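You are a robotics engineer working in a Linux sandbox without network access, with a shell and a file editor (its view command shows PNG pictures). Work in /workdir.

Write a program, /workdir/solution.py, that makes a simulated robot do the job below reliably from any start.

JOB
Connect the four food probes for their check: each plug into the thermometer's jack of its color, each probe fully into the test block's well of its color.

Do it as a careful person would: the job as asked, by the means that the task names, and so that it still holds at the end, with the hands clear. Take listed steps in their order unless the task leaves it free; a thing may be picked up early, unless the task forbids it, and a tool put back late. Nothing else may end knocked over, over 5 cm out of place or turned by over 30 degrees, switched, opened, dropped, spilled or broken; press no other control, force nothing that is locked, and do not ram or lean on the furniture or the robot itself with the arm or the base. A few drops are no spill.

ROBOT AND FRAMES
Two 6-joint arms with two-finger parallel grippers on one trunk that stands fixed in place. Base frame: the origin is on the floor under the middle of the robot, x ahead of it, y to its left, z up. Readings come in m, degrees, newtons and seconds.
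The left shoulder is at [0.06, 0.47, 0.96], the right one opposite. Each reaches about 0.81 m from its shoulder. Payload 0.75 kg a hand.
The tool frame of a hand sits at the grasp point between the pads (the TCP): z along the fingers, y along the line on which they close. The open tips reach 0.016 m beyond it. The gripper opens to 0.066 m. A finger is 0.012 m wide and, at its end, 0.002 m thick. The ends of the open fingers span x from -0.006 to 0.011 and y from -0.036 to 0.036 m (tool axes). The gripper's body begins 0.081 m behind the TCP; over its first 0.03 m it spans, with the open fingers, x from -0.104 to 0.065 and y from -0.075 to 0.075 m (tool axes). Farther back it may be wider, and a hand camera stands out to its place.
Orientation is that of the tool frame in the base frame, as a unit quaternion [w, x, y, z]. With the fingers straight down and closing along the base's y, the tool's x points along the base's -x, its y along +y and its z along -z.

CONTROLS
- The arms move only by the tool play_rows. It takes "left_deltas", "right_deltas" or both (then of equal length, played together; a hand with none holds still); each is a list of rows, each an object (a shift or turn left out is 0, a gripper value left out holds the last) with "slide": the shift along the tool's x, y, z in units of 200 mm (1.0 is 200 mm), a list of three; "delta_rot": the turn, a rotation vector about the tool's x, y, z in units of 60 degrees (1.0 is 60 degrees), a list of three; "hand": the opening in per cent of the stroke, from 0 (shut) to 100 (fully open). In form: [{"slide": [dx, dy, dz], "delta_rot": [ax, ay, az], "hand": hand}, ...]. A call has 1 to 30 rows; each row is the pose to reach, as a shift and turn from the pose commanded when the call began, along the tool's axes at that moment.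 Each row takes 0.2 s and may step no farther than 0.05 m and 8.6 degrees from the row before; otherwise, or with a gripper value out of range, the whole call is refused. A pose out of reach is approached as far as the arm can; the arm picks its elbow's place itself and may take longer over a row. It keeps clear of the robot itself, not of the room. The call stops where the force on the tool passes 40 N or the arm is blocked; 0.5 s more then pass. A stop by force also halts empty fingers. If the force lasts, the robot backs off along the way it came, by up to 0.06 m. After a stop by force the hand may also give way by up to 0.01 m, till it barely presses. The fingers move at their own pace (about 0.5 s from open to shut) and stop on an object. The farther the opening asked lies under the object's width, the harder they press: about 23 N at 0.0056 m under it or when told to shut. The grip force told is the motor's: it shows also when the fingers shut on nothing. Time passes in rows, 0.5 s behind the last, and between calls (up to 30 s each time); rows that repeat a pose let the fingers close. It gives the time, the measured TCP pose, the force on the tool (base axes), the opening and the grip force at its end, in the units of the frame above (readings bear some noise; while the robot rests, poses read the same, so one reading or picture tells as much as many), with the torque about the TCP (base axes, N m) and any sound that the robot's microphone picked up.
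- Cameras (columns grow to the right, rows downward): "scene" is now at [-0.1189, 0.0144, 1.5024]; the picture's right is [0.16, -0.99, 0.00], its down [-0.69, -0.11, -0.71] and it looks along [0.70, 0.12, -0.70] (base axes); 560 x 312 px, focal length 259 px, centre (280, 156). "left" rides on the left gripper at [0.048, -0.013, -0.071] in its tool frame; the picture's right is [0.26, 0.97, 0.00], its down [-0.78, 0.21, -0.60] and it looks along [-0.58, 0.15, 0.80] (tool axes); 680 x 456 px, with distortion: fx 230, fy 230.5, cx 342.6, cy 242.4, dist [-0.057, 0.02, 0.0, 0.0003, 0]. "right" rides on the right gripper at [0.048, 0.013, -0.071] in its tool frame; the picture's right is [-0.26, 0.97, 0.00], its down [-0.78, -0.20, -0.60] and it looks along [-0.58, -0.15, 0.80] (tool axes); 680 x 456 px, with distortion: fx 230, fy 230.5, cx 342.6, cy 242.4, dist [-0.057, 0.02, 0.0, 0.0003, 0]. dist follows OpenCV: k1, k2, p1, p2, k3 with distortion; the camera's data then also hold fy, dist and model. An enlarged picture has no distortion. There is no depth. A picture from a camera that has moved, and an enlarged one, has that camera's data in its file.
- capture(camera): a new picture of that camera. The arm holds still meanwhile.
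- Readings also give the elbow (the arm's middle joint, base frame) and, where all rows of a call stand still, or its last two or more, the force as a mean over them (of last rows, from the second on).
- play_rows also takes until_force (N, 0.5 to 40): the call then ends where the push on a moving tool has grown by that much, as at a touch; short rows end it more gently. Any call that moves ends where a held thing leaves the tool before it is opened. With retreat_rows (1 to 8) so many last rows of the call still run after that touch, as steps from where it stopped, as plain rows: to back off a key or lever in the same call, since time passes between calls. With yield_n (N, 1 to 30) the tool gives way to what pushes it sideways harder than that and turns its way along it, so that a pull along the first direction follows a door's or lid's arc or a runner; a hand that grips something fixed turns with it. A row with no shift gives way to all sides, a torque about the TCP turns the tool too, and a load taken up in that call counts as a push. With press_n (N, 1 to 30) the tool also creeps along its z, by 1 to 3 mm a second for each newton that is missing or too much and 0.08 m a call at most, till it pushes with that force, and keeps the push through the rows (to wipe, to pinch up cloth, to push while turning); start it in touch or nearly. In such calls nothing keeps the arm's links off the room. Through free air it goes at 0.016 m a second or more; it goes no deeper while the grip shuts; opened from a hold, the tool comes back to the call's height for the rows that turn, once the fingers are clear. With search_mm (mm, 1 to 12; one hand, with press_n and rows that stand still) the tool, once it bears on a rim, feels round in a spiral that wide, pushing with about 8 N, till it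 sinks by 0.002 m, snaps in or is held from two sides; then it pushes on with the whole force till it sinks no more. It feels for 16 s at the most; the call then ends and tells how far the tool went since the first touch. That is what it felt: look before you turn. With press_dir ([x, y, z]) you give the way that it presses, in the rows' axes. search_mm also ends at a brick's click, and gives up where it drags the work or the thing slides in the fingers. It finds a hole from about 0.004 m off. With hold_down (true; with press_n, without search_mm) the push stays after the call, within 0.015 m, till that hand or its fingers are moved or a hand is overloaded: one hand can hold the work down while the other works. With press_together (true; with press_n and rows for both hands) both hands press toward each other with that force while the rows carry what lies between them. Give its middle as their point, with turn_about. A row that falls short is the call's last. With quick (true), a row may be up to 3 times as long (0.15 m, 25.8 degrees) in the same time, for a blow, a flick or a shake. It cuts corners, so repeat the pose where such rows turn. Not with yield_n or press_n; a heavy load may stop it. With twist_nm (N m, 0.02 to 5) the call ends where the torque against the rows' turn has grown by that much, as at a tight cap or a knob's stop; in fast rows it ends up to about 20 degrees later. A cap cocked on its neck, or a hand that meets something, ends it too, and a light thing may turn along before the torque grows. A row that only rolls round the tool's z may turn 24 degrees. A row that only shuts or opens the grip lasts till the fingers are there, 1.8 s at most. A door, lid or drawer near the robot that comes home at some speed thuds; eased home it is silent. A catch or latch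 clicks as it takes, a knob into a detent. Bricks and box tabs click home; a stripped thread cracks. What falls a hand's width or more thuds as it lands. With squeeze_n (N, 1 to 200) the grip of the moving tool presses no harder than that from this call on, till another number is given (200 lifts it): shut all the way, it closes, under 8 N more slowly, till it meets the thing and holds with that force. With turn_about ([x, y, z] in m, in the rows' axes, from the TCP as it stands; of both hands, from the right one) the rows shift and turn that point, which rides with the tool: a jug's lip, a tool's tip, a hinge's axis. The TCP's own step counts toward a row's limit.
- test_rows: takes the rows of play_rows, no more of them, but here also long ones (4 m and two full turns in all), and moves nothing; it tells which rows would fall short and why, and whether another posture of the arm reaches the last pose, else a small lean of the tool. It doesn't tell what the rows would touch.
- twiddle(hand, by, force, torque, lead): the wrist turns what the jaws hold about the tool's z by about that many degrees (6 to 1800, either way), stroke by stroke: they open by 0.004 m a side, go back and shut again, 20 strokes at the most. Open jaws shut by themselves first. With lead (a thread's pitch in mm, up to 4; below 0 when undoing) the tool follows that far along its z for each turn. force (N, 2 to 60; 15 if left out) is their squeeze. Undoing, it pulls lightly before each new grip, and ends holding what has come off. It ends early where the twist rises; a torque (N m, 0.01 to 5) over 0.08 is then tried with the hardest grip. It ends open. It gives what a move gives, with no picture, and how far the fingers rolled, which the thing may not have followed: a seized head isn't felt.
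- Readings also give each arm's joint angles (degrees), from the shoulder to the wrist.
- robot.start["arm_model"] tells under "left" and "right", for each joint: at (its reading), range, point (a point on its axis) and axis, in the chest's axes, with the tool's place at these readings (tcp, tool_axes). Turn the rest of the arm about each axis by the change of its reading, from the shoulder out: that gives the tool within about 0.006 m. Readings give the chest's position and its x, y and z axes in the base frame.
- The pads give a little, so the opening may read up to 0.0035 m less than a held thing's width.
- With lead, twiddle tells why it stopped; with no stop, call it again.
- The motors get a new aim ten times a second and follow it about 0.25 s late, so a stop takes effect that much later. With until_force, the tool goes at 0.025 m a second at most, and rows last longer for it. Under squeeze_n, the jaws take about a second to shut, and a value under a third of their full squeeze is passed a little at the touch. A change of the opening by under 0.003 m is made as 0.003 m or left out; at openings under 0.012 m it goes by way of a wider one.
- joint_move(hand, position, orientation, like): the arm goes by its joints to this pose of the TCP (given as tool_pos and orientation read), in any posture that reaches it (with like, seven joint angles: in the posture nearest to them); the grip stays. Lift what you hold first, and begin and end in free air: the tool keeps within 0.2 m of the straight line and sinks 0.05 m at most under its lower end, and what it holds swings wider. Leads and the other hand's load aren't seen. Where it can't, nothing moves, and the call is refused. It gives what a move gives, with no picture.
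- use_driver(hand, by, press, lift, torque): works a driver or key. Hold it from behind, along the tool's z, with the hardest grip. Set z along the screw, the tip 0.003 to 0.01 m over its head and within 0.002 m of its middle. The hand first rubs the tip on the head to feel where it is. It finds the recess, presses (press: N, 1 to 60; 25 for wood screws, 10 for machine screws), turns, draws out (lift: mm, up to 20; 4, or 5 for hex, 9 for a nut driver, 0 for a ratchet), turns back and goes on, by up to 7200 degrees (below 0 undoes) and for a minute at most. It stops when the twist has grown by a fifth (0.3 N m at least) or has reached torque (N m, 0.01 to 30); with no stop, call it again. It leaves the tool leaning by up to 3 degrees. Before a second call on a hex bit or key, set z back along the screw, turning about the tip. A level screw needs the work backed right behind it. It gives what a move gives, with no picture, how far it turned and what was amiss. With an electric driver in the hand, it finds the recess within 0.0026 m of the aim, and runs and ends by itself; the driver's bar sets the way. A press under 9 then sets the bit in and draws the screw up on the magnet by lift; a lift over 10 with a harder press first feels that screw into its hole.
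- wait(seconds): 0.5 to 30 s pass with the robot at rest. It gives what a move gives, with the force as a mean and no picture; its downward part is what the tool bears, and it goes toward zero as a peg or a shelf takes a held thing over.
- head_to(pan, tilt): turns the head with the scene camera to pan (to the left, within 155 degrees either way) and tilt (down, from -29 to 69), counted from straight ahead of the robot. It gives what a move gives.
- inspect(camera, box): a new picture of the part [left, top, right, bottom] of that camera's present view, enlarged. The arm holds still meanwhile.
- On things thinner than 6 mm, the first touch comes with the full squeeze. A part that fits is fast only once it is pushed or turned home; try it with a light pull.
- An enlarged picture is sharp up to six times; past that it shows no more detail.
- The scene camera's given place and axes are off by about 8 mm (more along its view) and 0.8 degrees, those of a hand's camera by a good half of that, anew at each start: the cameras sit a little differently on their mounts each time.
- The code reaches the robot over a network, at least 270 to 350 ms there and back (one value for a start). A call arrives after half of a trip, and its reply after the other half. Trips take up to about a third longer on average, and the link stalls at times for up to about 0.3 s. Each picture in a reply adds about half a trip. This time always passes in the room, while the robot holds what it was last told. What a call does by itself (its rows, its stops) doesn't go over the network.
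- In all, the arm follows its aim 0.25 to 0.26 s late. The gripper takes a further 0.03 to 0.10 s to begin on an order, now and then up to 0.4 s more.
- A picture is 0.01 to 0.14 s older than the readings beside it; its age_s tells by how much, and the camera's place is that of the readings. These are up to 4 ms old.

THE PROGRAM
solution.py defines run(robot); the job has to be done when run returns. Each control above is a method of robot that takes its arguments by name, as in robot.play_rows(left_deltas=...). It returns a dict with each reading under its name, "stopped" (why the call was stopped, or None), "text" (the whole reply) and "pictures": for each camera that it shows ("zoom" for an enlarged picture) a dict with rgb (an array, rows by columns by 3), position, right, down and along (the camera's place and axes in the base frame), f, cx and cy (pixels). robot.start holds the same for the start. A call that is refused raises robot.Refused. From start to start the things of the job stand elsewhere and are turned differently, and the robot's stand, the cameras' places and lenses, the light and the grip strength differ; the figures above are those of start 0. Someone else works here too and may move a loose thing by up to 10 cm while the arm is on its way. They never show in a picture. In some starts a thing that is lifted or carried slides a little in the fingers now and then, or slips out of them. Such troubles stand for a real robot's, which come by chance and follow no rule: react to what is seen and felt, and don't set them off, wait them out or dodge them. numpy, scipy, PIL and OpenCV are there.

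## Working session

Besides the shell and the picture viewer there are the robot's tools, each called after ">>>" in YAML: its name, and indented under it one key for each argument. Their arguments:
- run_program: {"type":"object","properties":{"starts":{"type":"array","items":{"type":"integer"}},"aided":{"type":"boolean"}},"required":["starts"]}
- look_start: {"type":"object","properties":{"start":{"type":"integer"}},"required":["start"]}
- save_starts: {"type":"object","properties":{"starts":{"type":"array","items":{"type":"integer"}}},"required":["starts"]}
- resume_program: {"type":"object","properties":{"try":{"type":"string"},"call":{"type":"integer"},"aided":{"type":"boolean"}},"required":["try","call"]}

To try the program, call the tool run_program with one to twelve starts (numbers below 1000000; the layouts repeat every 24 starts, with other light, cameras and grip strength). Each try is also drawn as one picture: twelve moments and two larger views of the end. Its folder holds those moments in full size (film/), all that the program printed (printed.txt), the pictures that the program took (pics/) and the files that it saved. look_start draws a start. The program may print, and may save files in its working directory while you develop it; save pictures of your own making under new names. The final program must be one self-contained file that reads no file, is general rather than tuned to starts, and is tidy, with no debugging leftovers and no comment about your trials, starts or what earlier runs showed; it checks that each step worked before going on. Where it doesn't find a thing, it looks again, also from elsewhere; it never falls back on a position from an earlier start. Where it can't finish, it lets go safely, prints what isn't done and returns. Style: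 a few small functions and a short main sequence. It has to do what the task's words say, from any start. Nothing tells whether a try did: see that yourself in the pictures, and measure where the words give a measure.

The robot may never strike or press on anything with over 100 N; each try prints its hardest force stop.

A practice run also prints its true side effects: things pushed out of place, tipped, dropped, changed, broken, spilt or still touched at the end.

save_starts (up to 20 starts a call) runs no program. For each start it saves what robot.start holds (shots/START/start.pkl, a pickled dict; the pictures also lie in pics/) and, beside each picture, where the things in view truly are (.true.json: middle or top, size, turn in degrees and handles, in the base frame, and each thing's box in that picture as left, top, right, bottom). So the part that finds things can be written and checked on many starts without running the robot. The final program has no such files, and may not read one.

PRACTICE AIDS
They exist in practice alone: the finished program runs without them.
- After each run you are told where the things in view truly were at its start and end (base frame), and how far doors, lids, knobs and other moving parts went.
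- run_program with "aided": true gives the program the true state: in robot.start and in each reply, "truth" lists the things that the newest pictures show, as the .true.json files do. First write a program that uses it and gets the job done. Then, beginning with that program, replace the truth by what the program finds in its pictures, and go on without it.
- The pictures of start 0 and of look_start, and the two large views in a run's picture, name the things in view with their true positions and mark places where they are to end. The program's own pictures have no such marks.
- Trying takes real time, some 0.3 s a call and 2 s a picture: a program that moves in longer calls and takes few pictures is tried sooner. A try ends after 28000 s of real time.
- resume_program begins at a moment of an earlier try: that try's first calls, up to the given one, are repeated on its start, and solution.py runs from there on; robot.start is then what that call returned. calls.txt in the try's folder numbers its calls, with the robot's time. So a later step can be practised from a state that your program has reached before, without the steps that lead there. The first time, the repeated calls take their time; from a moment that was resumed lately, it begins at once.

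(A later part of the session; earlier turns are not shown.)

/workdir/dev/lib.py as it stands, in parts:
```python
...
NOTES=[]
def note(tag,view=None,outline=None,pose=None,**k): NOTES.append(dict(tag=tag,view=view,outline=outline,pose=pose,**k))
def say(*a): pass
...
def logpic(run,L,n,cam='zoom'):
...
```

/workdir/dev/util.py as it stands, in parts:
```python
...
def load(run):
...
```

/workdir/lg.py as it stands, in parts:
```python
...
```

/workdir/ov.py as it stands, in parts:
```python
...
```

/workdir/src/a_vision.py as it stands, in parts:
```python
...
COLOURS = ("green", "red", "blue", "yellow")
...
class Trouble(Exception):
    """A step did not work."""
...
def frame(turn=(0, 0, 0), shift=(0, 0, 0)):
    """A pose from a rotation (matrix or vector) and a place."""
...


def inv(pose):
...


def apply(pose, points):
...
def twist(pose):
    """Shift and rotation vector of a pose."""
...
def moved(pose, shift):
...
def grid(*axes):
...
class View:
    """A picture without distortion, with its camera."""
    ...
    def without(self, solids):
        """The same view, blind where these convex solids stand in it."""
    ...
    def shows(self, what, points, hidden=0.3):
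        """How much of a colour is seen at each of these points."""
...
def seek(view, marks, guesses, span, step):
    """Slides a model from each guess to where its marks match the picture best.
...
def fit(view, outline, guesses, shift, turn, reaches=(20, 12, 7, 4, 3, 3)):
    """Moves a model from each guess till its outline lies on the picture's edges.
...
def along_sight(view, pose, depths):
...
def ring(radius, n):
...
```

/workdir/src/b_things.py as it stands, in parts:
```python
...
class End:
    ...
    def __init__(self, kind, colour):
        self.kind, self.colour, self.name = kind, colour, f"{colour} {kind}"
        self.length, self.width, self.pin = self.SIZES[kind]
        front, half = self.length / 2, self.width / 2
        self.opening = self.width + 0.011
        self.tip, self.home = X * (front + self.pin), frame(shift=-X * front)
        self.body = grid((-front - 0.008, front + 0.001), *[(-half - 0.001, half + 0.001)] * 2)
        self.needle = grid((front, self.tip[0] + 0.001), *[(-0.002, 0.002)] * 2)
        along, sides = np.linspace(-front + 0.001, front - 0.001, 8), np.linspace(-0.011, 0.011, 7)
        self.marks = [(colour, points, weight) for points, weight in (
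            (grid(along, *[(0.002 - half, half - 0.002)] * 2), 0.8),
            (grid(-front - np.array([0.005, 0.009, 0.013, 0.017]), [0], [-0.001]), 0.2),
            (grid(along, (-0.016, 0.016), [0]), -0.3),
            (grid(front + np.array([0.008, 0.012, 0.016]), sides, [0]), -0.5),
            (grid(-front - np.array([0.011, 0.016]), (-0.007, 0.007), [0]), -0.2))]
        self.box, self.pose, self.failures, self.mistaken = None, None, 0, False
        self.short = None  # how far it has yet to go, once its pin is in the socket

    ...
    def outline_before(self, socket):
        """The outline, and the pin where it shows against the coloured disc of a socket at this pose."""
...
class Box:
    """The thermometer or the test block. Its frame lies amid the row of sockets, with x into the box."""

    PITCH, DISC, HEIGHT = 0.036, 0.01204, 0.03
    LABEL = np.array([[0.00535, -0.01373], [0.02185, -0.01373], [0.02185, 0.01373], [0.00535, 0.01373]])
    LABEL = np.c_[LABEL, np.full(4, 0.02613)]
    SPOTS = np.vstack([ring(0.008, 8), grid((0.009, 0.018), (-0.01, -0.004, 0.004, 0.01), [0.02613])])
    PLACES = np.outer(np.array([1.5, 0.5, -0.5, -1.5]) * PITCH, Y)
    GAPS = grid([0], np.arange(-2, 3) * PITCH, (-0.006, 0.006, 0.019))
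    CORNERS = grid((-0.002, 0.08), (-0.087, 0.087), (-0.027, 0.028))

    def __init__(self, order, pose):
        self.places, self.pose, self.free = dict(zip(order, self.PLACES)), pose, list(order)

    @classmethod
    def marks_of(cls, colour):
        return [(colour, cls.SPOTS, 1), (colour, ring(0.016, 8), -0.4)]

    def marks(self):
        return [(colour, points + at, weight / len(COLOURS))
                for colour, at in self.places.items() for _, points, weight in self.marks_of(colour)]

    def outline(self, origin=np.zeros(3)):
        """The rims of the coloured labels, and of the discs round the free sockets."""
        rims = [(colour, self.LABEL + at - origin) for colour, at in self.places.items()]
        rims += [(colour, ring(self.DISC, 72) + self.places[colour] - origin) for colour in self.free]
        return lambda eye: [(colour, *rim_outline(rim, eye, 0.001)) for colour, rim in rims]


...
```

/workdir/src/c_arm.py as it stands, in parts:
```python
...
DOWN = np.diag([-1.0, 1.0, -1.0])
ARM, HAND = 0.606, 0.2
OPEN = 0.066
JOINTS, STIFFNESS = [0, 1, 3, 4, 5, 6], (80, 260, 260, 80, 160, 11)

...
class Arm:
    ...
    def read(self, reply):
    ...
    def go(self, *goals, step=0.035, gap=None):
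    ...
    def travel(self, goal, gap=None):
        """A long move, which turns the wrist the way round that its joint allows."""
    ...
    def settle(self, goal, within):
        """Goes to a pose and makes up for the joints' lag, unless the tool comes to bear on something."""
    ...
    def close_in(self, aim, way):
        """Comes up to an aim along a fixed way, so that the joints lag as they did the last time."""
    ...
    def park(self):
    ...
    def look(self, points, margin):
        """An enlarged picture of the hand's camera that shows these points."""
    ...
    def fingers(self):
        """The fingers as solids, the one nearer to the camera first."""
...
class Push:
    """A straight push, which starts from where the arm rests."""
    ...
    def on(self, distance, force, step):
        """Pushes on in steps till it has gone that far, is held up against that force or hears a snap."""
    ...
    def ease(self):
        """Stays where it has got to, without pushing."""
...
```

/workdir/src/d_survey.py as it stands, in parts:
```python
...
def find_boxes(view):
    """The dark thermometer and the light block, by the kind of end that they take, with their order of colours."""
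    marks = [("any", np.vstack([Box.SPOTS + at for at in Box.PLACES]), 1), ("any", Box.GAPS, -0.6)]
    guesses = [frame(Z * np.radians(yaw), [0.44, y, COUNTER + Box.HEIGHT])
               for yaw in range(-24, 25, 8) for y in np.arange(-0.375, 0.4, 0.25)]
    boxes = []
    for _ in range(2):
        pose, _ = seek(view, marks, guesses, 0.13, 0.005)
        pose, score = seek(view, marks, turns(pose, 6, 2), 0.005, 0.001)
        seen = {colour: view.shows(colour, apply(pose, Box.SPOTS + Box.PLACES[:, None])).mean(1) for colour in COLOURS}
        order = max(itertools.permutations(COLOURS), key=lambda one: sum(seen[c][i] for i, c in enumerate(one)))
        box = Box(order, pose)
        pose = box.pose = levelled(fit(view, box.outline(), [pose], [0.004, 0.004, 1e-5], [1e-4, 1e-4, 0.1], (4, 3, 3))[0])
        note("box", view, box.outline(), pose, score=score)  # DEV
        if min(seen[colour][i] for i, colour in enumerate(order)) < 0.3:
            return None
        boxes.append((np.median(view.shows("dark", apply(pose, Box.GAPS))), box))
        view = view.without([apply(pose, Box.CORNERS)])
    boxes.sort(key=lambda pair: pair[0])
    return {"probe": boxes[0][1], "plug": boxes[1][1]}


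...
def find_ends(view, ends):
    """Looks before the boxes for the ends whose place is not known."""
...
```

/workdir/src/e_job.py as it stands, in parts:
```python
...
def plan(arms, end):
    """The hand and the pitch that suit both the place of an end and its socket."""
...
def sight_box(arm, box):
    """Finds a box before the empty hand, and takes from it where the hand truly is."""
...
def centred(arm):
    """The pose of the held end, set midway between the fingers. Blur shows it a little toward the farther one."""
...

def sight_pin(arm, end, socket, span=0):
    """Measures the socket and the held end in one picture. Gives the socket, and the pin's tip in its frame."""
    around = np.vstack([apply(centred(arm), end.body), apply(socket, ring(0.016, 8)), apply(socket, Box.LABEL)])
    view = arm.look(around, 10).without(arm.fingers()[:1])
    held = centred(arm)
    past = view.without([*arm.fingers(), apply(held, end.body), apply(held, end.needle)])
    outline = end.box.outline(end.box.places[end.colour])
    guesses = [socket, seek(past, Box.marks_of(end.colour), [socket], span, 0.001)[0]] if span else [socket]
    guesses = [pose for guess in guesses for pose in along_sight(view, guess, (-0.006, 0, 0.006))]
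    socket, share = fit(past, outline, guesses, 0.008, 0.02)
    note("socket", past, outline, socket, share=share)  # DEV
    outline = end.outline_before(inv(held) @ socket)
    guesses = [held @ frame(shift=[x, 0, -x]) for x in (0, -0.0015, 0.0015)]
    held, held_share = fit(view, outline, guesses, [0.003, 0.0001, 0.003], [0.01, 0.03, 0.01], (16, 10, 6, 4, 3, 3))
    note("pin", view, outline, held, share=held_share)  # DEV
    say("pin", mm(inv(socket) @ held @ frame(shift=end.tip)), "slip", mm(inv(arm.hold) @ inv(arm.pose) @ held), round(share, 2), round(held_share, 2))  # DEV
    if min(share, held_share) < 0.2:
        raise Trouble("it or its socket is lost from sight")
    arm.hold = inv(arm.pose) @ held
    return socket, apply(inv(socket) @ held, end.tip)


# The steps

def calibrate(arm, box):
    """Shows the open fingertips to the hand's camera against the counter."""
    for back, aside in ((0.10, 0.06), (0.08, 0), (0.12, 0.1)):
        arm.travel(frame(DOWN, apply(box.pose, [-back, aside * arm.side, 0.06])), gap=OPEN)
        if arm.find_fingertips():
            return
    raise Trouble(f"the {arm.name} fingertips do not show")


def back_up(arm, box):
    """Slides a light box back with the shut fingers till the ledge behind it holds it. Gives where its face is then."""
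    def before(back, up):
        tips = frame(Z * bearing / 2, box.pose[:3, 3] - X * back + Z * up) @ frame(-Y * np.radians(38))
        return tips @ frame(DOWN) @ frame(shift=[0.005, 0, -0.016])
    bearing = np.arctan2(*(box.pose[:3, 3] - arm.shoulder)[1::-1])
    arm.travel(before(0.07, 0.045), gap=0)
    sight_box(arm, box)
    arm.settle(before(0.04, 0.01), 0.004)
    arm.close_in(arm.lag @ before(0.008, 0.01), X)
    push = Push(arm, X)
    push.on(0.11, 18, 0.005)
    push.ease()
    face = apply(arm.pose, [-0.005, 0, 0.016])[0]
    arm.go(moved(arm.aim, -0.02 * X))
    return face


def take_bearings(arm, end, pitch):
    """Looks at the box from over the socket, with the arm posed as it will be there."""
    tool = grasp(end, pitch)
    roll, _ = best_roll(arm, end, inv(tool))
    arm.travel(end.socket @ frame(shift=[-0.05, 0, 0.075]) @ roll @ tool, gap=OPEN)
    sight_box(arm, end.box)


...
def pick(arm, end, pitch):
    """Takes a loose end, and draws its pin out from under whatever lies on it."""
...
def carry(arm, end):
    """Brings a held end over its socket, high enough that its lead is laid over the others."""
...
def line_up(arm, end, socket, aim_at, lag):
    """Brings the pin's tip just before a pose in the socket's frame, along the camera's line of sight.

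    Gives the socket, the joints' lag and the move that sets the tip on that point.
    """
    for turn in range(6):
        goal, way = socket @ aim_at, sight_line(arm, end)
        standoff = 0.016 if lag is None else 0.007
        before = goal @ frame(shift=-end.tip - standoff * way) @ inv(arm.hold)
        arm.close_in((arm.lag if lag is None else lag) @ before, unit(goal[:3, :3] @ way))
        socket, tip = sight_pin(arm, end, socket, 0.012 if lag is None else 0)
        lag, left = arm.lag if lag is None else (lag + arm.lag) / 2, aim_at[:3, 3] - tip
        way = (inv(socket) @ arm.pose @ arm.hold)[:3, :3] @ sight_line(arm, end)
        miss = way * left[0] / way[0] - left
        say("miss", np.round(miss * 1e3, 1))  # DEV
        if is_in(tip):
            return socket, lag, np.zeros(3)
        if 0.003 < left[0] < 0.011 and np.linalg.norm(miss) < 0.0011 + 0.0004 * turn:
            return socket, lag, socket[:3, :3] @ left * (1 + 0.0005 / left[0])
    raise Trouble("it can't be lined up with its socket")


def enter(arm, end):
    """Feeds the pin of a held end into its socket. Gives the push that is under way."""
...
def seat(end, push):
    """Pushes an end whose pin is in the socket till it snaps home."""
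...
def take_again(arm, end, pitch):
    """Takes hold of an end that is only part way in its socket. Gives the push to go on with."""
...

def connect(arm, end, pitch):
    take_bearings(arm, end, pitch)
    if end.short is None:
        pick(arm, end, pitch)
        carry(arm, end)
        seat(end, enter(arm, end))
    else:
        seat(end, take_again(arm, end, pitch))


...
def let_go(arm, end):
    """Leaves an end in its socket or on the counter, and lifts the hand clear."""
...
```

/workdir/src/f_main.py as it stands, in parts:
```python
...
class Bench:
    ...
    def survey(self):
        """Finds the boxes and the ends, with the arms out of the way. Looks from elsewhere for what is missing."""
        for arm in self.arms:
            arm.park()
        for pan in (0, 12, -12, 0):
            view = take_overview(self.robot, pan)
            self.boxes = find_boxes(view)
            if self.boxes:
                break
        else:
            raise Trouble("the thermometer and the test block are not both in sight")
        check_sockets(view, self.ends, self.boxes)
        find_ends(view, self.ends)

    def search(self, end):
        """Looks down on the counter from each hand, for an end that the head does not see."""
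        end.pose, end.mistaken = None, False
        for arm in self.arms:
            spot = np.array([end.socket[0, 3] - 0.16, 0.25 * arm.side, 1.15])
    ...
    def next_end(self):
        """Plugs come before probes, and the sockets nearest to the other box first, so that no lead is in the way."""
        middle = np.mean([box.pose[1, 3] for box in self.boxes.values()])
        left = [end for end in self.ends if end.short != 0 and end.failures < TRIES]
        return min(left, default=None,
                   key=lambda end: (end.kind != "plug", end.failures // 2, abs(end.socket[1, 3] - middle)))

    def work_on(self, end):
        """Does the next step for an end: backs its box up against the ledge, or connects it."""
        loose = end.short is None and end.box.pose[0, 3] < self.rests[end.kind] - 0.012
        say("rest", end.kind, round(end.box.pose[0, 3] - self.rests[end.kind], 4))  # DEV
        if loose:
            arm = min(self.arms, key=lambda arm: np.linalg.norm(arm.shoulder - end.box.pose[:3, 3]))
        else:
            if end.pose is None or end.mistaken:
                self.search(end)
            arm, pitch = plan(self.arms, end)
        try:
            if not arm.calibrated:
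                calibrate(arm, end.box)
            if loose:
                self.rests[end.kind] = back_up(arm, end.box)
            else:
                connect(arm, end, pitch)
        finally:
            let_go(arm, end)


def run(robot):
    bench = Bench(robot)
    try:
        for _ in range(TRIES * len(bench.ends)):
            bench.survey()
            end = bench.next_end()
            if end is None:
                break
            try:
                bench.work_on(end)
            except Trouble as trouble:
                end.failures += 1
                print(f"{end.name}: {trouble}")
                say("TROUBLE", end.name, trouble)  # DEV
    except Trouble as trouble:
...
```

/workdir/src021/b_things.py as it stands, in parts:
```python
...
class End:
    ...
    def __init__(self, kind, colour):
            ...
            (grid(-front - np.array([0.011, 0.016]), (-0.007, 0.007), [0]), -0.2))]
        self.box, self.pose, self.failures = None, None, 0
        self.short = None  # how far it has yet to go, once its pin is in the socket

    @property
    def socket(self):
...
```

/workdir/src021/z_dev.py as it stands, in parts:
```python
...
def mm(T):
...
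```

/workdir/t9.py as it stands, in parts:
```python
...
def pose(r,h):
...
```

View /workdir/pics/a.png

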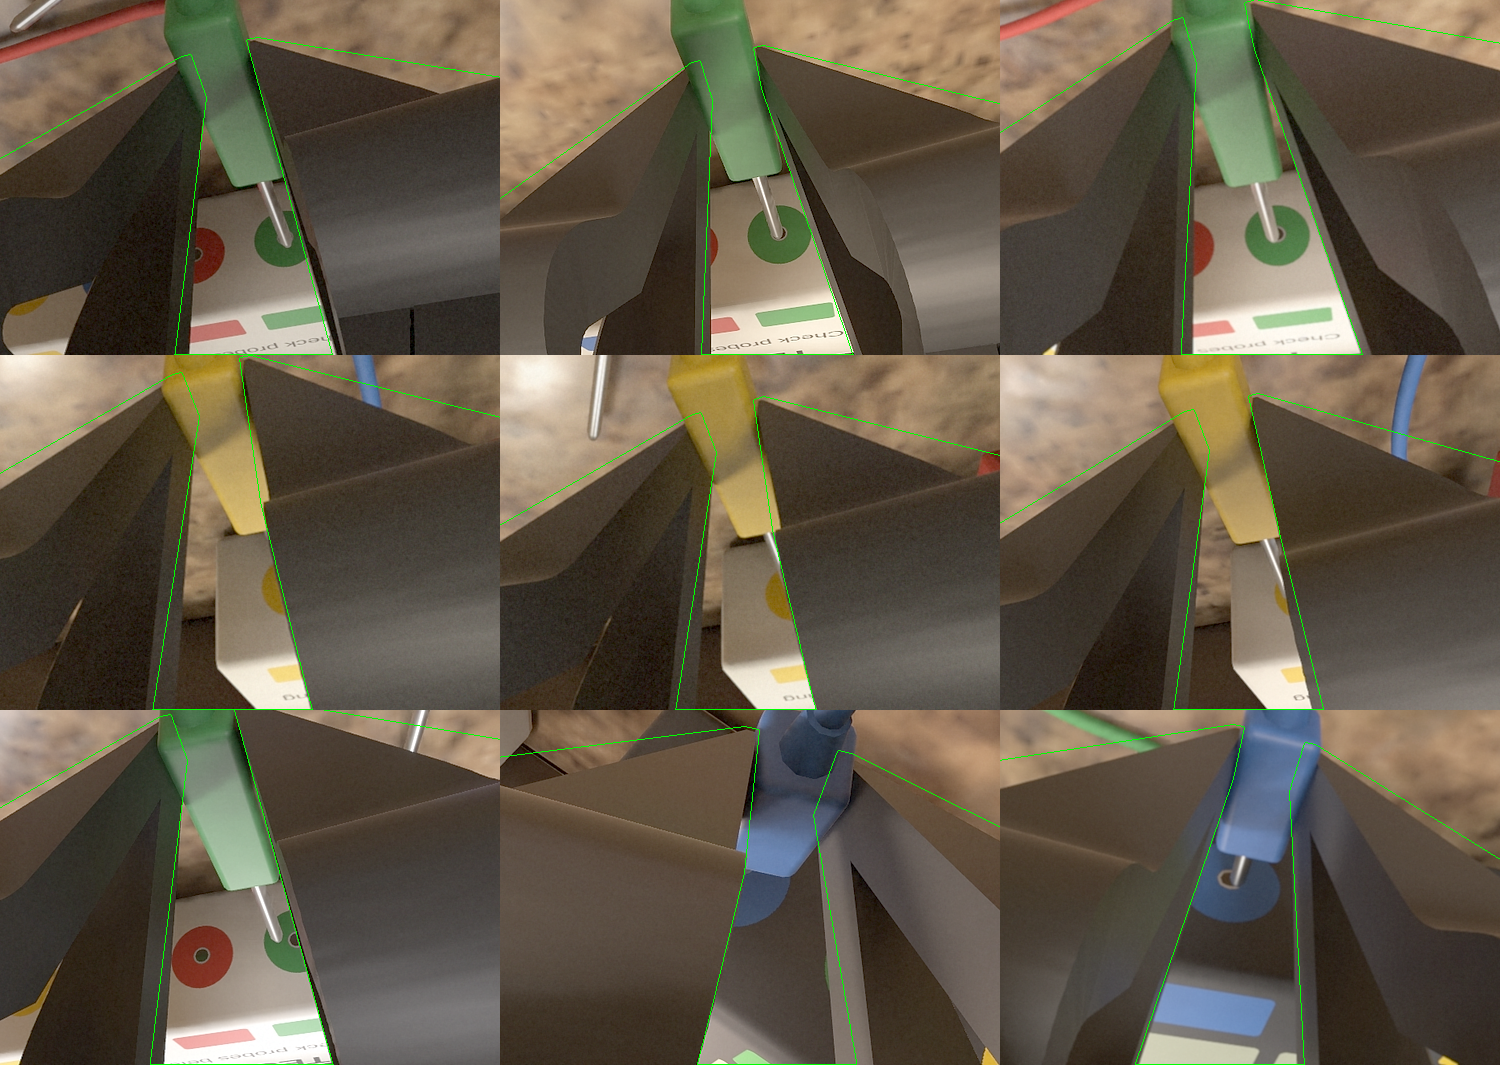

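```bash
cd /workdir && cat > t30.py <<'EOF'
exec(open('dev/lib.py').read())
first,later,after=[],[],[]
for run in sorted(glob.glob('runs/02[24]*')):
    run=run[5:]; L,N,S=load(run); prev=None; k=0; pushed=False
    for n in N:
        if n['tag']=='held': prev=None; k=0; pushed=False
        if n['tag']=='say' and n['text'].startswith('push'): pushed=True
        if n['tag']=='socket':
            if prev is not None and min(prev['share'],n['share'])>.6:
                t=twist(inv(prev['pose'])@n['pose']); (after if pushed else first if k==1 else later).append(np.r_[t[:3]*1e3,np.degrees(t[3:])])
            prev=n; k+=1
for A in (first,later,after):
    A=np.array(A); print(len(A),np.median(A,0).round(2),A.std(0).round(2),np.percentile(abs(A),95,axis=0).round(2))
EOF
python3 t30.py
```

```text
102 [-0.11 -0.07 -0.03  0.    0.03  0.02] [0.44 0.26 0.33 0.04 0.08 0.12] [0.58 0.5  0.44 0.07 0.14 0.21]
30 [-0.04 -0.   -0.05  0.01 -0.    0.01] [0.17 0.19 0.16 0.05 0.03 0.07] [0.3  0.37 0.29 0.08 0.05 0.14]
104 [-0.   -0.06 -0.03 -0.01  0.01  0.01] [0.32 0.37 0.2  0.07 0.08 0.12] [0.59 0.65 0.35 0.12 0.17 0.26]
```

```bash
cd /workdir && cp -r src src024 && python3 - <<'EOF'
def sub(fn, a, b):
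    s=open(fn).read(); assert s.count(a)==1,(fn,a,s.count(a)); open(fn,'w').write(s.replace(a,b))
def cut(fn,a,b,new):
    s=open(fn).read(); i=s.index(a); j=s.index(b,i); open(fn,'w').write(s[:i]+new+s[j:])
B='src/b_things.py'; C='src/c_arm.py'; D='src/d_survey.py'; E='src/e_job.py'; F='src/f_main.py'
cut(E,'def sight_pin(','# The steps','''def find_socket(view, end, socket, known):
    """Where an end's socket is. If its place is known and the fingers hide most of it, that is only touched up."""
    outline = end.box.outline(end.box.places[end.colour])
    guesses = [socket] if known else [socket, seek(view, Box.marks_of(end.colour), [socket], 0.012, 0.001)[0]]
    guesses = [pose for guess in guesses for pose in along_sight(view, guess, (-0.006, 0, 0.006))]
    found, share = fit(view, outline, guesses, 0.008, 0.005 if known else 0.02)
    note("socket", view, outline, found, share=share)  # DEV
    if share > 0.3:
        return found
    if not known:
        raise Trouble("its socket is not where it was")
    return fit(view, outline, [socket], 0.0007, 0.002, (5, 3, 3))[0]


def sight_pin(arm, end, socket, known=True):
    """Measures the socket and the held end in one picture. Gives the socket, and the pin's tip in its frame."""
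    around = np.vstack([apply(centred(arm), end.body), apply(socket, ring(0.016, 8)), apply(socket, Box.LABEL)])
    view = arm.look(around, 10).without(arm.fingers()[:1])
    held = centred(arm)
    past = view.without([*arm.fingers(), apply(held, end.body), apply(held, end.needle)])
    socket = find_socket(past, end, socket, known)
    outline = end.outline_before(inv(held) @ socket)
    guesses = [held @ frame(shift=[x, 0, -x]) for x in (0, -0.0015, 0.0015)]
    held, share = fit(view, outline, guesses, [0.003, 0.0001, 0.003], [0.01, 0.03, 0.01], (16, 10, 6, 4, 3, 3))
    note("pin", view, outline, held, share=share)  # DEV
    say("pin", mm(inv(socket) @ held @ frame(shift=end.tip)), "slip", mm(inv(arm.hold) @ inv(arm.pose) @ held), round(NOTES[-2]["share"], 2), round(share, 2))  # DEV
    if share < 0.2:
        raise Trouble("it does not show in the fingers")
    arm.hold = inv(arm.pose) @ held
    return socket, apply(inv(socket) @ held, end.tip)


''')
sub(E,'''        standoff = 0.016 if lag is None else 0.007
        before = goal @ frame(shift=-end.tip - standoff * way) @ inv(arm.hold)
''','''        standoff = 0.016 * way + 0.009 * arm.side * Y if lag is None else 0.007 * way
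        before = goal @ frame(shift=-end.tip - standoff) @ inv(arm.hold)
''')
sub(E,'sight_pin(arm, end, socket, 0.012 if lag is None else 0)','sight_pin(arm, end, socket, known=lag is not None)')
sub(E,'''    Gives the socket, the joints' lag and''','''    The first look is from a little aside, where the fingers hide less of the socket.
    Gives the socket, the joints' lag and''')
cut(E,'def back_up(','def take_bearings','''@contextlib.contextmanager
def pressing(arm, box, aside=0):
    """Slides a light box back with the shut fingers, and holds it against the ledge behind it meanwhile."""
    def before(back, up):
        tips = frame(Z * 0.6 * bearing, spot - X * back + Z * up) @ frame(-Y * np.radians(40))
        return tips @ frame(DOWN) @ frame(shift=-FINGERTIP)
    spot = apply(box.pose, aside * Y)
    bearing = np.arctan2(*(spot - arm.shoulder)[1::-1])
    calibrate(arm, box)
    arm.travel(before(0.07, 0.045), gap=0)
    sight_box(arm, box)
    arm.settle(before(0.04, 0.01), 0.004)
    arm.close_in(arm.lag @ before(0.008, 0.01), X)
    push = Push(arm, X)
    try:
        push.on(0.11, 18, 0.005)
        yield
    finally:
        push.ease()
        arm.go(moved(arm.aim, -0.02 * X), moved(arm.aim, 0.08 * Z - 0.05 * X), step=0.02)
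        arm.park()


''')
sub(E,'''    """Shows the open fingertips to the hand's camera against the counter."""
    for back''','''    """Shows the open fingertips to the hand's camera against the counter, unless that is done."""
    if arm.calibrated:
        return
    for back''')
sub(E,'''def connect(arm, end, pitch):
    take_bearings(arm, end, pitch)
    if end.short is None:
        pick(arm, end, pitch)
        carry(arm, end)
        seat(end, enter(arm, end))
    else:
        seat(end, take_again(arm, end, pitch))
''','''def connect(arm, helper, end, pitch):
    """Seats an end. If its lead is caught under the box, it is pulled out while the other hand holds the box."""
    calibrate(arm, end.box)
    take_bearings(arm, end, pitch)
    if end.short is not None:
        seat(end, take_again(arm, end, pitch))
        return
    if end.caught:
        arm.park()
        with pressing(helper, end.box, helper.side * Box.PITCH):
            pick(arm, end, pitch)
            arm.go(moved(arm.aim, -0.12 * X), step=0.01)
    else:
        pick(arm, end, pitch)
    carry(arm, end)
    seat(end, enter(arm, end))
''')
sub(C,'OPEN = 0.066\n','OPEN, FINGERTIP = 0.066, np.array([-0.005, 0, 0.016])\n')
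sub(B,'''        self.box, self.pose, self.failures, self.mistaken = None, None, 0, False
''','''        self.box, self.pose, self.failures = None, None, 0
        self.mistaken = False  # it was not where the head saw it
        self.caught = False  # its lead runs under its box
''')
sub(B,'''    CORNERS = ''','''    FLANKS = grid(np.arange(-0.004, 0.04, 0.001), (-0.1, 0.1), [-0.028])
    CORNERS = ''')
sub(D,'range(-24, 25, 8)','range(-40, 41, 8)')
sub(F,'''        find_ends(view, self.ends)

    def search''','''        find_ends(view, self.ends)
        for end in self.ends:
            beside = view.shows(end.colour, apply(end.box.pose, Box.FLANKS))
            end.caught = end.short is None and end.failures < 3 and beside.max() > 0.5

    def search''')
sub(F,'''key=lambda end: (end.kind != "plug", end.failures // 2, abs(end.socket[1, 3] - middle)))''','''key=lambda end: (end.kind != "plug", end.failures // 2, not end.caught, abs(end.socket[1, 3] - middle)))''')
cut(F,'    def work_on','def run(','''    def back_up(self, end):
        """Slides an end's box back till the ledge holds it, with the nearer hand."""
        arm = min(self.arms, key=lambda arm: np.linalg.norm(arm.shoulder - end.box.pose[:3, 3]))
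        with pressing(arm, end.box):
            self.rests[end.kind] = apply(arm.pose, FINGERTIP)[0]

    def work_on(self, end):
        """Does the next step for an end: backs its box up, or connects it."""
        say("rest", end.kind, round(end.box.pose[0, 3] - self.rests[end.kind], 4), end.caught)  # DEV
        if end.short is None and end.box.pose[0, 3] < self.rests[end.kind] - 0.012:
            self.back_up(end)
            return
        if end.pose is None or end.mistaken:
            self.search(end)
        arm, pitch = plan(self.arms, end)
        helper, = set(self.arms) - {arm}
        try:
            connect(arm, helper, end, pitch)
        finally:
            let_go(arm, end)


''')
EOF
./build.sh; cat > t31.py <<'EOF'
exec(open('dev/lib.py').read())
for run in sorted(glob.glob('runs/02[24]*')):
    run=run[5:]; L,N,S=load(run)
    cs=[i+1 for i,(n,k,r) in enumerate(L) if n=='inspect' and k['camera']=='scene']; out=[]
    for a,b in list(zip(cs[::2],cs[1::2]))[:7]:
        t=[logpic(run,L,n) for n in (a,b)]; view=View({**t[0],'rgb':np.hstack([x['rgb'] for x in t])}); bx=find_boxes(view)
        if not bx: out.append('None'); continue
        out.append(''.join(f"{k[:2]}{c[0]}{m:.1f}" for k in bx for c in COLOURS for m in [view.shows(c,apply(bx[k].pose,Box.FLANKS)).max()] if m>.2) or '-')
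    print(run,*out)
EOF
time python3 t31.py
```

```text
022_start76 plr1.0 - - - - - -
022_start77 - - - - - - -
022_start85 - - - - - - -
022_start88 - - - - - - -
022_start89 - - - - - - -
022_start91 - - - - - - -
024_start109 - - - - - - -
024_start72 - - - - - - -
024_start73 - - - - - prg0.8pry0.3 pry0.4
024_start74 - - - - - - -
024_start75 - - - - - - -
024_start78 - - - - - - -
024_start79 plg1.0 plg1.0 plg1.0 - - None None
024_start80 plg0.9ply0.3 plg0.9ply0.4 plg0.9 prg1.0prb1.0plb0.9 None prg0.5prb1.0plb0.7 prg1.0prb1.0plb1.0
024_start81 - - - - - - -
024_start94 - - - - - - -
real	2m0.324s
user	1m47.204s
sys	0m21.753s
```

```bash
cd /workdir && python3 - <<'EOF'
def sub(fn, a, b):
    s=open(fn).read(); assert s.count(a)==1,(fn,a,s.count(a)); open(fn,'w').write(s.replace(a,b))
sub('src/f_main.py','''            beside = view.shows(end.colour, apply(end.box.pose, Box.FLANKS))
            end.caught = end.short is None and end.failures < 3 and beside.max() > 0.5
''','''            end.caught &= bool(view.shows(end.colour, apply(end.box.pose, Box.FLANKS)).max() > 0.5)
''')
sub('src/b_things.py','self.caught = False  # its lead runs under its box','self.caught = True  # its lead may run under its box: every look so far showed it at the box\'s side')
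EOF
./build.sh
```

```text
(no output)
```

>>> run_program:
  starts: [79,80,81,85]

```text
start 79: the program ran to its end; ended at 694 s after 445 calls; force stops 2, the hardest at 48 N; side effects: none; picture: runs/026_start79/film.png
truly, at the start (base frame, m): yellow lead middle [0.299, -0.092, 0.913]; yellow plug middle [0.298, 0.158, 0.916], turned -70.0 degrees; yellow probe middle [0.301, -0.368, 0.917], turned -149.0 degrees; blue lead middle [0.323, 0.014, 0.913]; blue plug middle [0.302, 0.264, 0.916], turned -77.0 degrees; blue probe middle [0.347, -0.261, 0.917], turned -149.0 degrees; red lead middle [0.392, -0.039, 0.913]; red plug middle [0.392, 0.211, 0.916], turned -115.0 degrees; red probe middle [0.39, -0.315, 0.917], turned -41.0 degrees; green lead middle [0.46, 0.041, 0.913]; green plug middle [0.482, 0.29, 0.916], turned -110.0 degrees; green probe middle [0.439, -0.234, 0.917], turned 34.0 degrees; bench thermometer middle [0.513, 0.083, 0.939], turned -92.0 degrees; test block middle [0.514, -0.225, 0.938], turned -92.0 degrees; pomegranate middle [0.65, -0.195, 0.954], turned -90.0 degrees; measuring jug middle [0.675, -0.06, 0.982], turned 20.0 degrees
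truly, at the end (base frame, m): yellow lead middle [0.382, -0.086, 0.93]; yellow plug middle [0.474, 0.104, 0.94], turned -65.0 degrees; yellow probe middle [0.477, -0.28, 0.94], turned -55.0 degrees; blue lead middle [0.349, -0.101, 0.921]; blue plug middle [0.474, 0.032, 0.94], turned -85.0 degrees; blue probe middle [0.478, -0.245, 0.94], turned -150.0 degrees; red lead middle [0.369, -0.033, 0.921]; red plug middle [0.473, 0.14, 0.94], turned -75.0 degrees; red probe middle [0.478, -0.208, 0.94], turned 168.0 degrees; green lead middle [0.369, -0.094, 0.917]; green plug middle [0.474, 0.068, 0.94], turned -86.0 degrees; green probe middle [0.475, -0.311, 0.917], turned -130.0 degrees; bench thermometer middle [0.524, 0.086, 0.938], turned -90.0 degrees; test block middle [0.524, -0.227, 0.938], turned -90.0 degrees; measuring jug middle [0.675, -0.06, 0.982], turned 20.0 degrees; pomegranate middle [0.65, -0.195, 0.954], turned -90.0 degrees
truly, parts that move: steel roll-top box lid turns from 0 (shut) to 78 (open) degrees: -0 at the start, -0 to -0 on the way, -0 at the end
green probe: stopped in row 3 (right hand): the force on the tool passed its limit at 41 N (the readings are from after the stop); the commanded pose is now the measured one
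green probe: stopped in row 2 (right hand): the force on the tool passed its limit at 48 N (the readings are from after the stop); the commanded pose is now the measured one
green probe: it is not in sight
green probe: it is not in sight
green probe: it is not in sight
green probe: it is not where it was
Not connected: green probe

start 80: the program ran to its end; ended at 1042 s after 628 calls; force stops 3, the hardest at 52 N; side effects: none; picture: runs/026_start80/film.png
truly, at the start (base frame, m): yellow lead middle [0.271, 0.116, 0.913]; yellow plug middle [0.271, 0.366, 0.916], turned -71.0 degrees; yellow probe middle [0.272, -0.161, 0.917], turned -150.0 degrees; blue lead middle [0.314, 0.068, 0.913]; blue plug middle [0.317, 0.318, 0.916], turned -82.0 degrees; blue probe middle [0.31, -0.208, 0.917], turned -176.0 degrees; red lead middle [0.335, -0.06, 0.913]; red plug middle [0.354, 0.19, 0.916], turned 94.0 degrees; red probe middle [0.311, -0.335, 0.917], turned 38.0 degrees; green lead middle [0.412, 0.024, 0.913]; green plug middle [0.418, 0.272, 0.918], turned -92.0 degrees; green probe middle [0.403, -0.252, 0.917], turned -148.0 degrees; bench thermometer middle [0.448, 0.111, 0.939], turned -79.0 degrees; test block middle [0.467, -0.132, 0.938], turned -89.0 degrees; pomegranate middle [0.6, -0.145, 0.954], turned -90.0 degrees; measuring jug middle [0.625, -0.01, 0.982], turned 20.0 degrees
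truly, at the end (base frame, m): yellow lead middle [0.354, 0.01, 0.939]; yellow plug middle [0.423, 0.184, 0.943], turned -90.0 degrees; yellow probe middle [0.428, -0.182, 0.94], turned 90.0 degrees; blue lead middle [0.295, -0.009, 0.922]; blue plug middle [0.423, 0.112, 0.943], turned 158.0 degrees; blue probe middle [0.428, -0.147, 0.94], turned -153.0 degrees; red lead middle [0.338, 0.032, 0.918]; red plug middle [0.422, 0.22, 0.943], turned -163.0 degrees; red probe middle [0.358, -0.24, 0.917], turned -177.0 degrees; green lead middle [0.429, 0.116, 0.913]; green plug middle [0.348, 0.303, 0.919], turned -44.0 degrees; green probe middle [0.41, -0.152, 0.917], turned -177.0 degrees; utensil crock middle [0.65, -0.35, 0.99], turned -90.0 degrees; bench thermometer middle [0.473, 0.166, 0.939], turned -90.0 degrees
truly, parts that move: steel roll-top box lid turns from 0 (shut) to 78 (open) degrees: -0 at the start, -0 to -0 on the way, -0 at the end
green plug: the box is not where it was
green plug: stopped in row 12 (right hand): the arm was blocked (hand on something outside); the commanded pose is now the measured one
yellow plug: it did not snap home
green plug: the box is not where it was
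green plug: the box is not where it was
green plug: the box is not where it was
green plug: the box is not where it was
green probe: it is not where it was
green probe: it is not in sight
red probe: it is not where it was
red probe: it is not where it was
green probe: it is not where it was
green probe: it is not in sight
red probe: it is not where it was
red probe: it is not where it was
green probe: it is not where it was
green probe: it is not where it was
red probe: it is not where it was
red probe: it is not where it was
Not connected: green plug, green probe, red probe

start 81: the program ran to its end; ended at 627 s after 411 calls; force stops 1, the hardest at 47 N; side effects: none; picture: runs/026_start81/film.png
truly, at the start (base frame, m): yellow lead middle [0.327, -0.031, 0.913]; yellow plug middle [0.33, 0.219, 0.916], turned -71.0 degrees; yellow probe middle [0.324, -0.308, 0.917], turned -150.0 degrees; blue lead middle [0.367, -0.046, 0.913]; blue plug middle [0.378, 0.204, 0.916], turned -84.0 degrees; blue probe middle [0.357, -0.322, 0.917], turned -156.0 degrees; red lead middle [0.387, -0.128, 0.913]; red plug middle [0.386, 0.122, 0.916], turned -115.0 degrees; red probe middle [0.388, -0.404, 0.917], turned -41.0 degrees; green lead middle [0.45, 0.016, 0.913]; green plug middle [0.454, 0.266, 0.916], turned -64.0 degrees; green probe middle [0.445, -0.26, 0.917], turned -104.0 degrees; bench thermometer middle [0.506, 0.035, 0.938], turned -89.0 degrees; test block middle [0.513, -0.278, 0.938], turned -88.0 degrees; pomegranate middle [0.65, -0.245, 0.954], turned -90.0 degrees; measuring jug middle [0.675, -0.11, 0.982], turned 20.0 degrees
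truly, at the end (base frame, m): yellow lead middle [0.379, -0.132, 0.931]; yellow plug middle [0.474, 0.052, 0.94], turned -88.0 degrees; yellow probe middle [0.478, -0.331, 0.94], turned -117.0 degrees; blue lead middle [0.347, -0.162, 0.926]; blue plug middle [0.474, -0.019, 0.94], turned -89.0 degrees; blue probe middle [0.478, -0.295, 0.94], turned -113.0 degrees; red lead middle [0.37, -0.082, 0.92]; red plug middle [0.474, 0.089, 0.94], turned -63.0 degrees; red probe middle [0.478, -0.259, 0.94], turned -118.0 degrees; green lead middle [0.353, -0.115, 0.927]; green plug middle [0.474, 0.017, 0.94], turned -90.0 degrees; green probe middle [0.478, -0.223, 0.94], turned -90.0 degrees; test block middle [0.524, -0.277, 0.938], turned -90.0 degrees
truly, parts that move: steel roll-top box lid turns from 0 (shut) to 78 (open) degrees: -0 at the start, -0 to -0 on the way, -0 at the end
blue probe: something lies in the fingers' way
blue probe: stopped in row 1 (right hand): the force on the tool passed its limit at 47 N (the readings are from after the stop); the commanded pose is now the measured one
All plugs and probes are seated.

start 85: the program ran to its end; ended at 625 s after 399 calls; force stops 0; side effects: none; picture: runs/026_start85/film.png
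truly, at the start (base frame, m): yellow lead middle [0.305, -0.117, 0.913]; yellow plug middle [0.299, 0.133, 0.916], turned -69.0 degrees; yellow probe middle [0.311, -0.394, 0.917], turned -148.0 degrees; blue lead middle [0.345, -0.125, 0.913]; blue plug middle [0.339, 0.125, 0.916], turned -80.0 degrees; blue probe middle [0.352, -0.401, 0.917], turned -152.0 degrees; red lead middle [0.395, -0.202, 0.913]; red plug middle [0.395, 0.048, 0.916], turned -115.0 degrees; red probe middle [0.394, -0.478, 0.917], turned -41.0 degrees; green lead middle [0.438, -0.122, 0.913]; green plug middle [0.44, 0.128, 0.916], turned -63.0 degrees; green probe middle [0.437, -0.399, 0.917], turned -103.0 degrees; test block middle [0.511, -0.34, 0.938], turned -95.0 degrees; bench thermometer middle [0.511, -0.04, 0.938], turned -92.0 degrees; measuring jug middle [0.675, -0.16, 0.982], turned 20.0 degrees; pomegranate middle [0.65, -0.295, 0.954], turned -90.0 degrees
truly, at the end (base frame, m): yellow lead middle [0.377, -0.209, 0.93]; yellow plug middle [0.474, -0.024, 0.94], turned 78.0 degrees; yellow probe middle [0.478, -0.398, 0.94], turned -120.0 degrees; blue lead middle [0.346, -0.223, 0.923]; blue plug middle [0.474, -0.096, 0.94], turned 71.0 degrees; blue probe middle [0.478, -0.362, 0.94], turned -122.0 degrees; red lead middle [0.366, -0.153, 0.92]; red plug middle [0.474, 0.012, 0.94], turned 89.0 degrees; red probe middle [0.478, -0.326, 0.94], turned -107.0 degrees; green lead middle [0.341, -0.177, 0.922]; green plug middle [0.474, -0.06, 0.94], turned -89.0 degrees; green probe middle [0.478, -0.29, 0.94], turned -90.0 degrees; test block middle [0.524, -0.344, 0.938], turned -90.0 degrees
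All plugs and probes are seated.
```

```bash
cd /workdir && python3 lg.py 026_start79 36 100 "plan,box [,TROUBLE,STOP,ease,rest,hold [,pin [" | cut -c1-150 | head -30; python3 lg.py 026_start79 255 345 "plan,TROUBLE,STOP,gap,settle,end [,hold [" | cut -c1-170 | head -30; echo; python3 lg.py 026_start80 30 200 "plan,box,TROUBLE,STOP,ease,rest" | cut -c1-150 | head -50; python3 ov.py 026_start79 1,2,6,7,8,11 3 0.6; cp pics/a.png pics/b.png; python3 ov.py 026_start80 1,2,3,4,6,14 3 0.6; python3 -c "
import cv2,numpy as np
a,b=cv2.imread('pics/b.png'),cv2.imread('pics/a.png'); cv2.imwrite('pics/a.png',np.vstack([a,b]))"
```

```text
36 box [-3.1 -8.5 0.2] [-0.7 1.3 -3.7] offset [-14. -7. -4.] skew [0. 0. 0.] [-2.2 -4.5 2.4] 0.91
41 box [10. 5.2 5.5] [-0.6 -0.4 1.3] offset [-11. -4. -5.] skew [0. 0. 0.] [0.2 0.1 1.5] 0.27
63 hold [-1.2 -2.4 0.8] [ 0.1 -2.8 -0.5] foreign 0.0
65 ease [ 8.3 8.3 -0.2] [-1.3 -0.8 0.4]
70 hold [-0.3 -0. 0.4] [-0.2 1.4 0.6] foreign 0.0
72 pin [-16.7 -14.5 12.5] [-4.3 1.1 -0.8] slip [-0. 0. 0.1] [0. 0.3 0.1] 0.98 0.61
74 pin [-7.1 0.9 5.8] [-4.4 0.3 -0.1] slip [-0. -0. 0.1] [-0.1 0.1 -0.1] 0.94 0.52
83 pin [ 6.6 0.1 -0.5] [-4.5 0.5 -0.1] slip [-0.1 -0. 0.2] [ 0. -0.3 0. ] 0.92 0.42
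88 ease [15.7 -1.4 -0.9] [ 1.7 -2.3 6.5]
96 rest plug -0.0009 False
96 plan blue plug left 15 8 [0. 0. 0.] [-5. 0. 0.] at [-174.6 169.3 -23.5] [ 0. 0. 96.]
98 box [ 1.5 0.5 -0.6] [-0.2 -1.1 0.1] offset [-14. -7. -2.] skew [0. 0. 0.] [-2.4 -3.4 2.4] 0.75
255 TROUBLE green probe row 3 (right hand): the force on the tool passed its limit at 41 N (the readings are from after the stop)
260 plan green probe right 12 0 [0. 0. 0.] [0. 0. 0.] at [-24.9 -47.4 -23. ] [ 0. 0. -75.2]
265 end [ 12.2 -5.4 -15. ] [-3.8 -3.6 -0.4]
267 end [-7.6 2.3 11.4] [-2.8 -2.3 0.2]
268 STOP row 2 (right hand): the force on the tool passed its limit at 48 N (the readings are from after the stop) 0.0248 [-6.3 -1.9 3.1]
271 TROUBLE green probe row 2 (right hand): the force on the tool passed its limit at 48 N (the readings are from after the stop)
276 plan red probe right 12 0 [0. 0. 0.] [0. 0. 0.] at [-89.4 -60.7 -23. ] [ 0. 0. -87.3]
281 end [ 3.2 -5.8 -3.3] [ 1.2 -2. -0.6]
283 end [-0.9 -0.1 2.3] [ 0.5 0.1 -0.1]
284 settle [-3.2 -0.7 -0.6] [0.2 0. 0.1] [ 0.5 -0.1 2.2]
285 gap 0.0127
287 <held> share=0.87 gap=12.70
287 hold [ 1.7 -0.7 0.3] [ 0.2 -0.3 0.2] foreign 0.0
290 <held> share=0.91 gap=12.70
290 hold [-0. 0. 0.1] [ 0.2 0.3 -0.5] foreign 0.0
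316 plan blue probe right 12 0 [0. 0. 0.] [0. 0. 0.] at [-132.3 -45. -23. ] [ 0. 0. -60.3]
321 end [ 2.3 -8. -7.4] [-6.3 -3.7 -1.2]
323 end [-0.4 -0.2 2.9] [-6.4 -2.5 -0. ]
324 settle [-2. -0.3 -2.8] [-0.1 -0.1 0.2] [-1.7 -1.6 14.4]
325 gap 0.0129
327 <held> share=0.77 gap=12.70
327 hold [-2.4 -0.3 4. ] [ 0.1 -0.2 -0.1] foreign 0.0
330 <held> share=0.91 gap=12.70
330 hold [ 0.1 0.1 -0.1] [ 0.4 -0.4 -0.1] foreign 0.0

31 ease [27.1 -9.5 -1.5] [-1.6 0.3 0.8]
37 rest plug 0.005 True
37 plan green plug left 12 0 [0. 0. 0.] [0. 0. 0.] at [ 14.9 161.4 -23.5] [ 0. 0. 95.7]
39 <box> share=0.99
39 box [-6.1 -0.1 -1. ] [ 0.8 0.6 -0.5] offset [-20. -1. -3.] skew [0. 0. 0.] [ 2.1 -3.6 -2.5] 0.91
44 <box> share=0.31
47 TROUBLE green plug the box is not where it was
53 rest plug 0.005 True
53 plan green plug left 12 0 [0. 0. 0.] [0. 0. 0.] at [ 14.9 161.4 -23.5] [ 0. 0. 95.7]
55 <box> share=0.98
55 box [-1.4 -0.2 -0.3] [-0. 0.1 -0. ] offset [-19. -1. -3.] skew [0. 0. 0.] [ 2.1 -3.6 -2.5] 0.81
58 <box> share=0.65
58 box [7.9 0.3 4.7] [-0.6 1. 0.4] offset [-9. -0. -7.] skew [0. 0. 0.] [ 0.3 -1.2 0.3] 0.27
79 STOP row 12 (right hand): the arm was blocked (hand on something outside) 0.0119 [-2.5 1.6 -0.8]
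80 ease [-77.4 46. -7.6] [3.1 7.4 0.8]
87 TROUBLE green plug row 12 (right hand): the arm was blocked (hand on something outside)
92 rest plug -0.0055 False
92 plan blue plug left 12 0 [0. 0. 0.] [0. 0. 0.] at [-79.7 198.9 -23.5] [ 0. 0. 78.9]
94 <box> share=0.99
94 box [2.3 1.7 2. ] [ 0.4 -0.6 0.1] offset [-20. -2. -4.] skew [0. 0. 0.] [ 2.5 -3.1 -2.5] 0.74
120 ease [14. 0.5 0.6] [-3.1 3.4 1.4]
128 rest plug -0.0057 False
128 plan yellow plug left 12 0 [0. 0. 0.] [0. 0. 0.] at [-117.7 251.3 -23.5] [ 0. 0. 78.8]
130 <box> share=0.99
130 box [-1.3 -0.5 0.3] [-0. 0.2 -0.1] offset [-19. -2. -5.] skew [0. 0. 0.] [ 2.4 -3.2 -2.6] 0.79
164 ease [18. 8.8 0. ] [-0.8 0.7 -0.1]
170 TROUBLE yellow plug it did not snap home
175 rest plug -0.027 False
177 <box> share=0.97
177 box [ 3.4 -2. -1.9] [-1. 1.1 -0.4] offset [-24. -2. -4.] skew [0. 0. 0.] [ 1.1 -3.5 -2. ] 0.63
198 ease [ 37.5 -10.3 2.8] [-0.7 0.9 -0.9]
```

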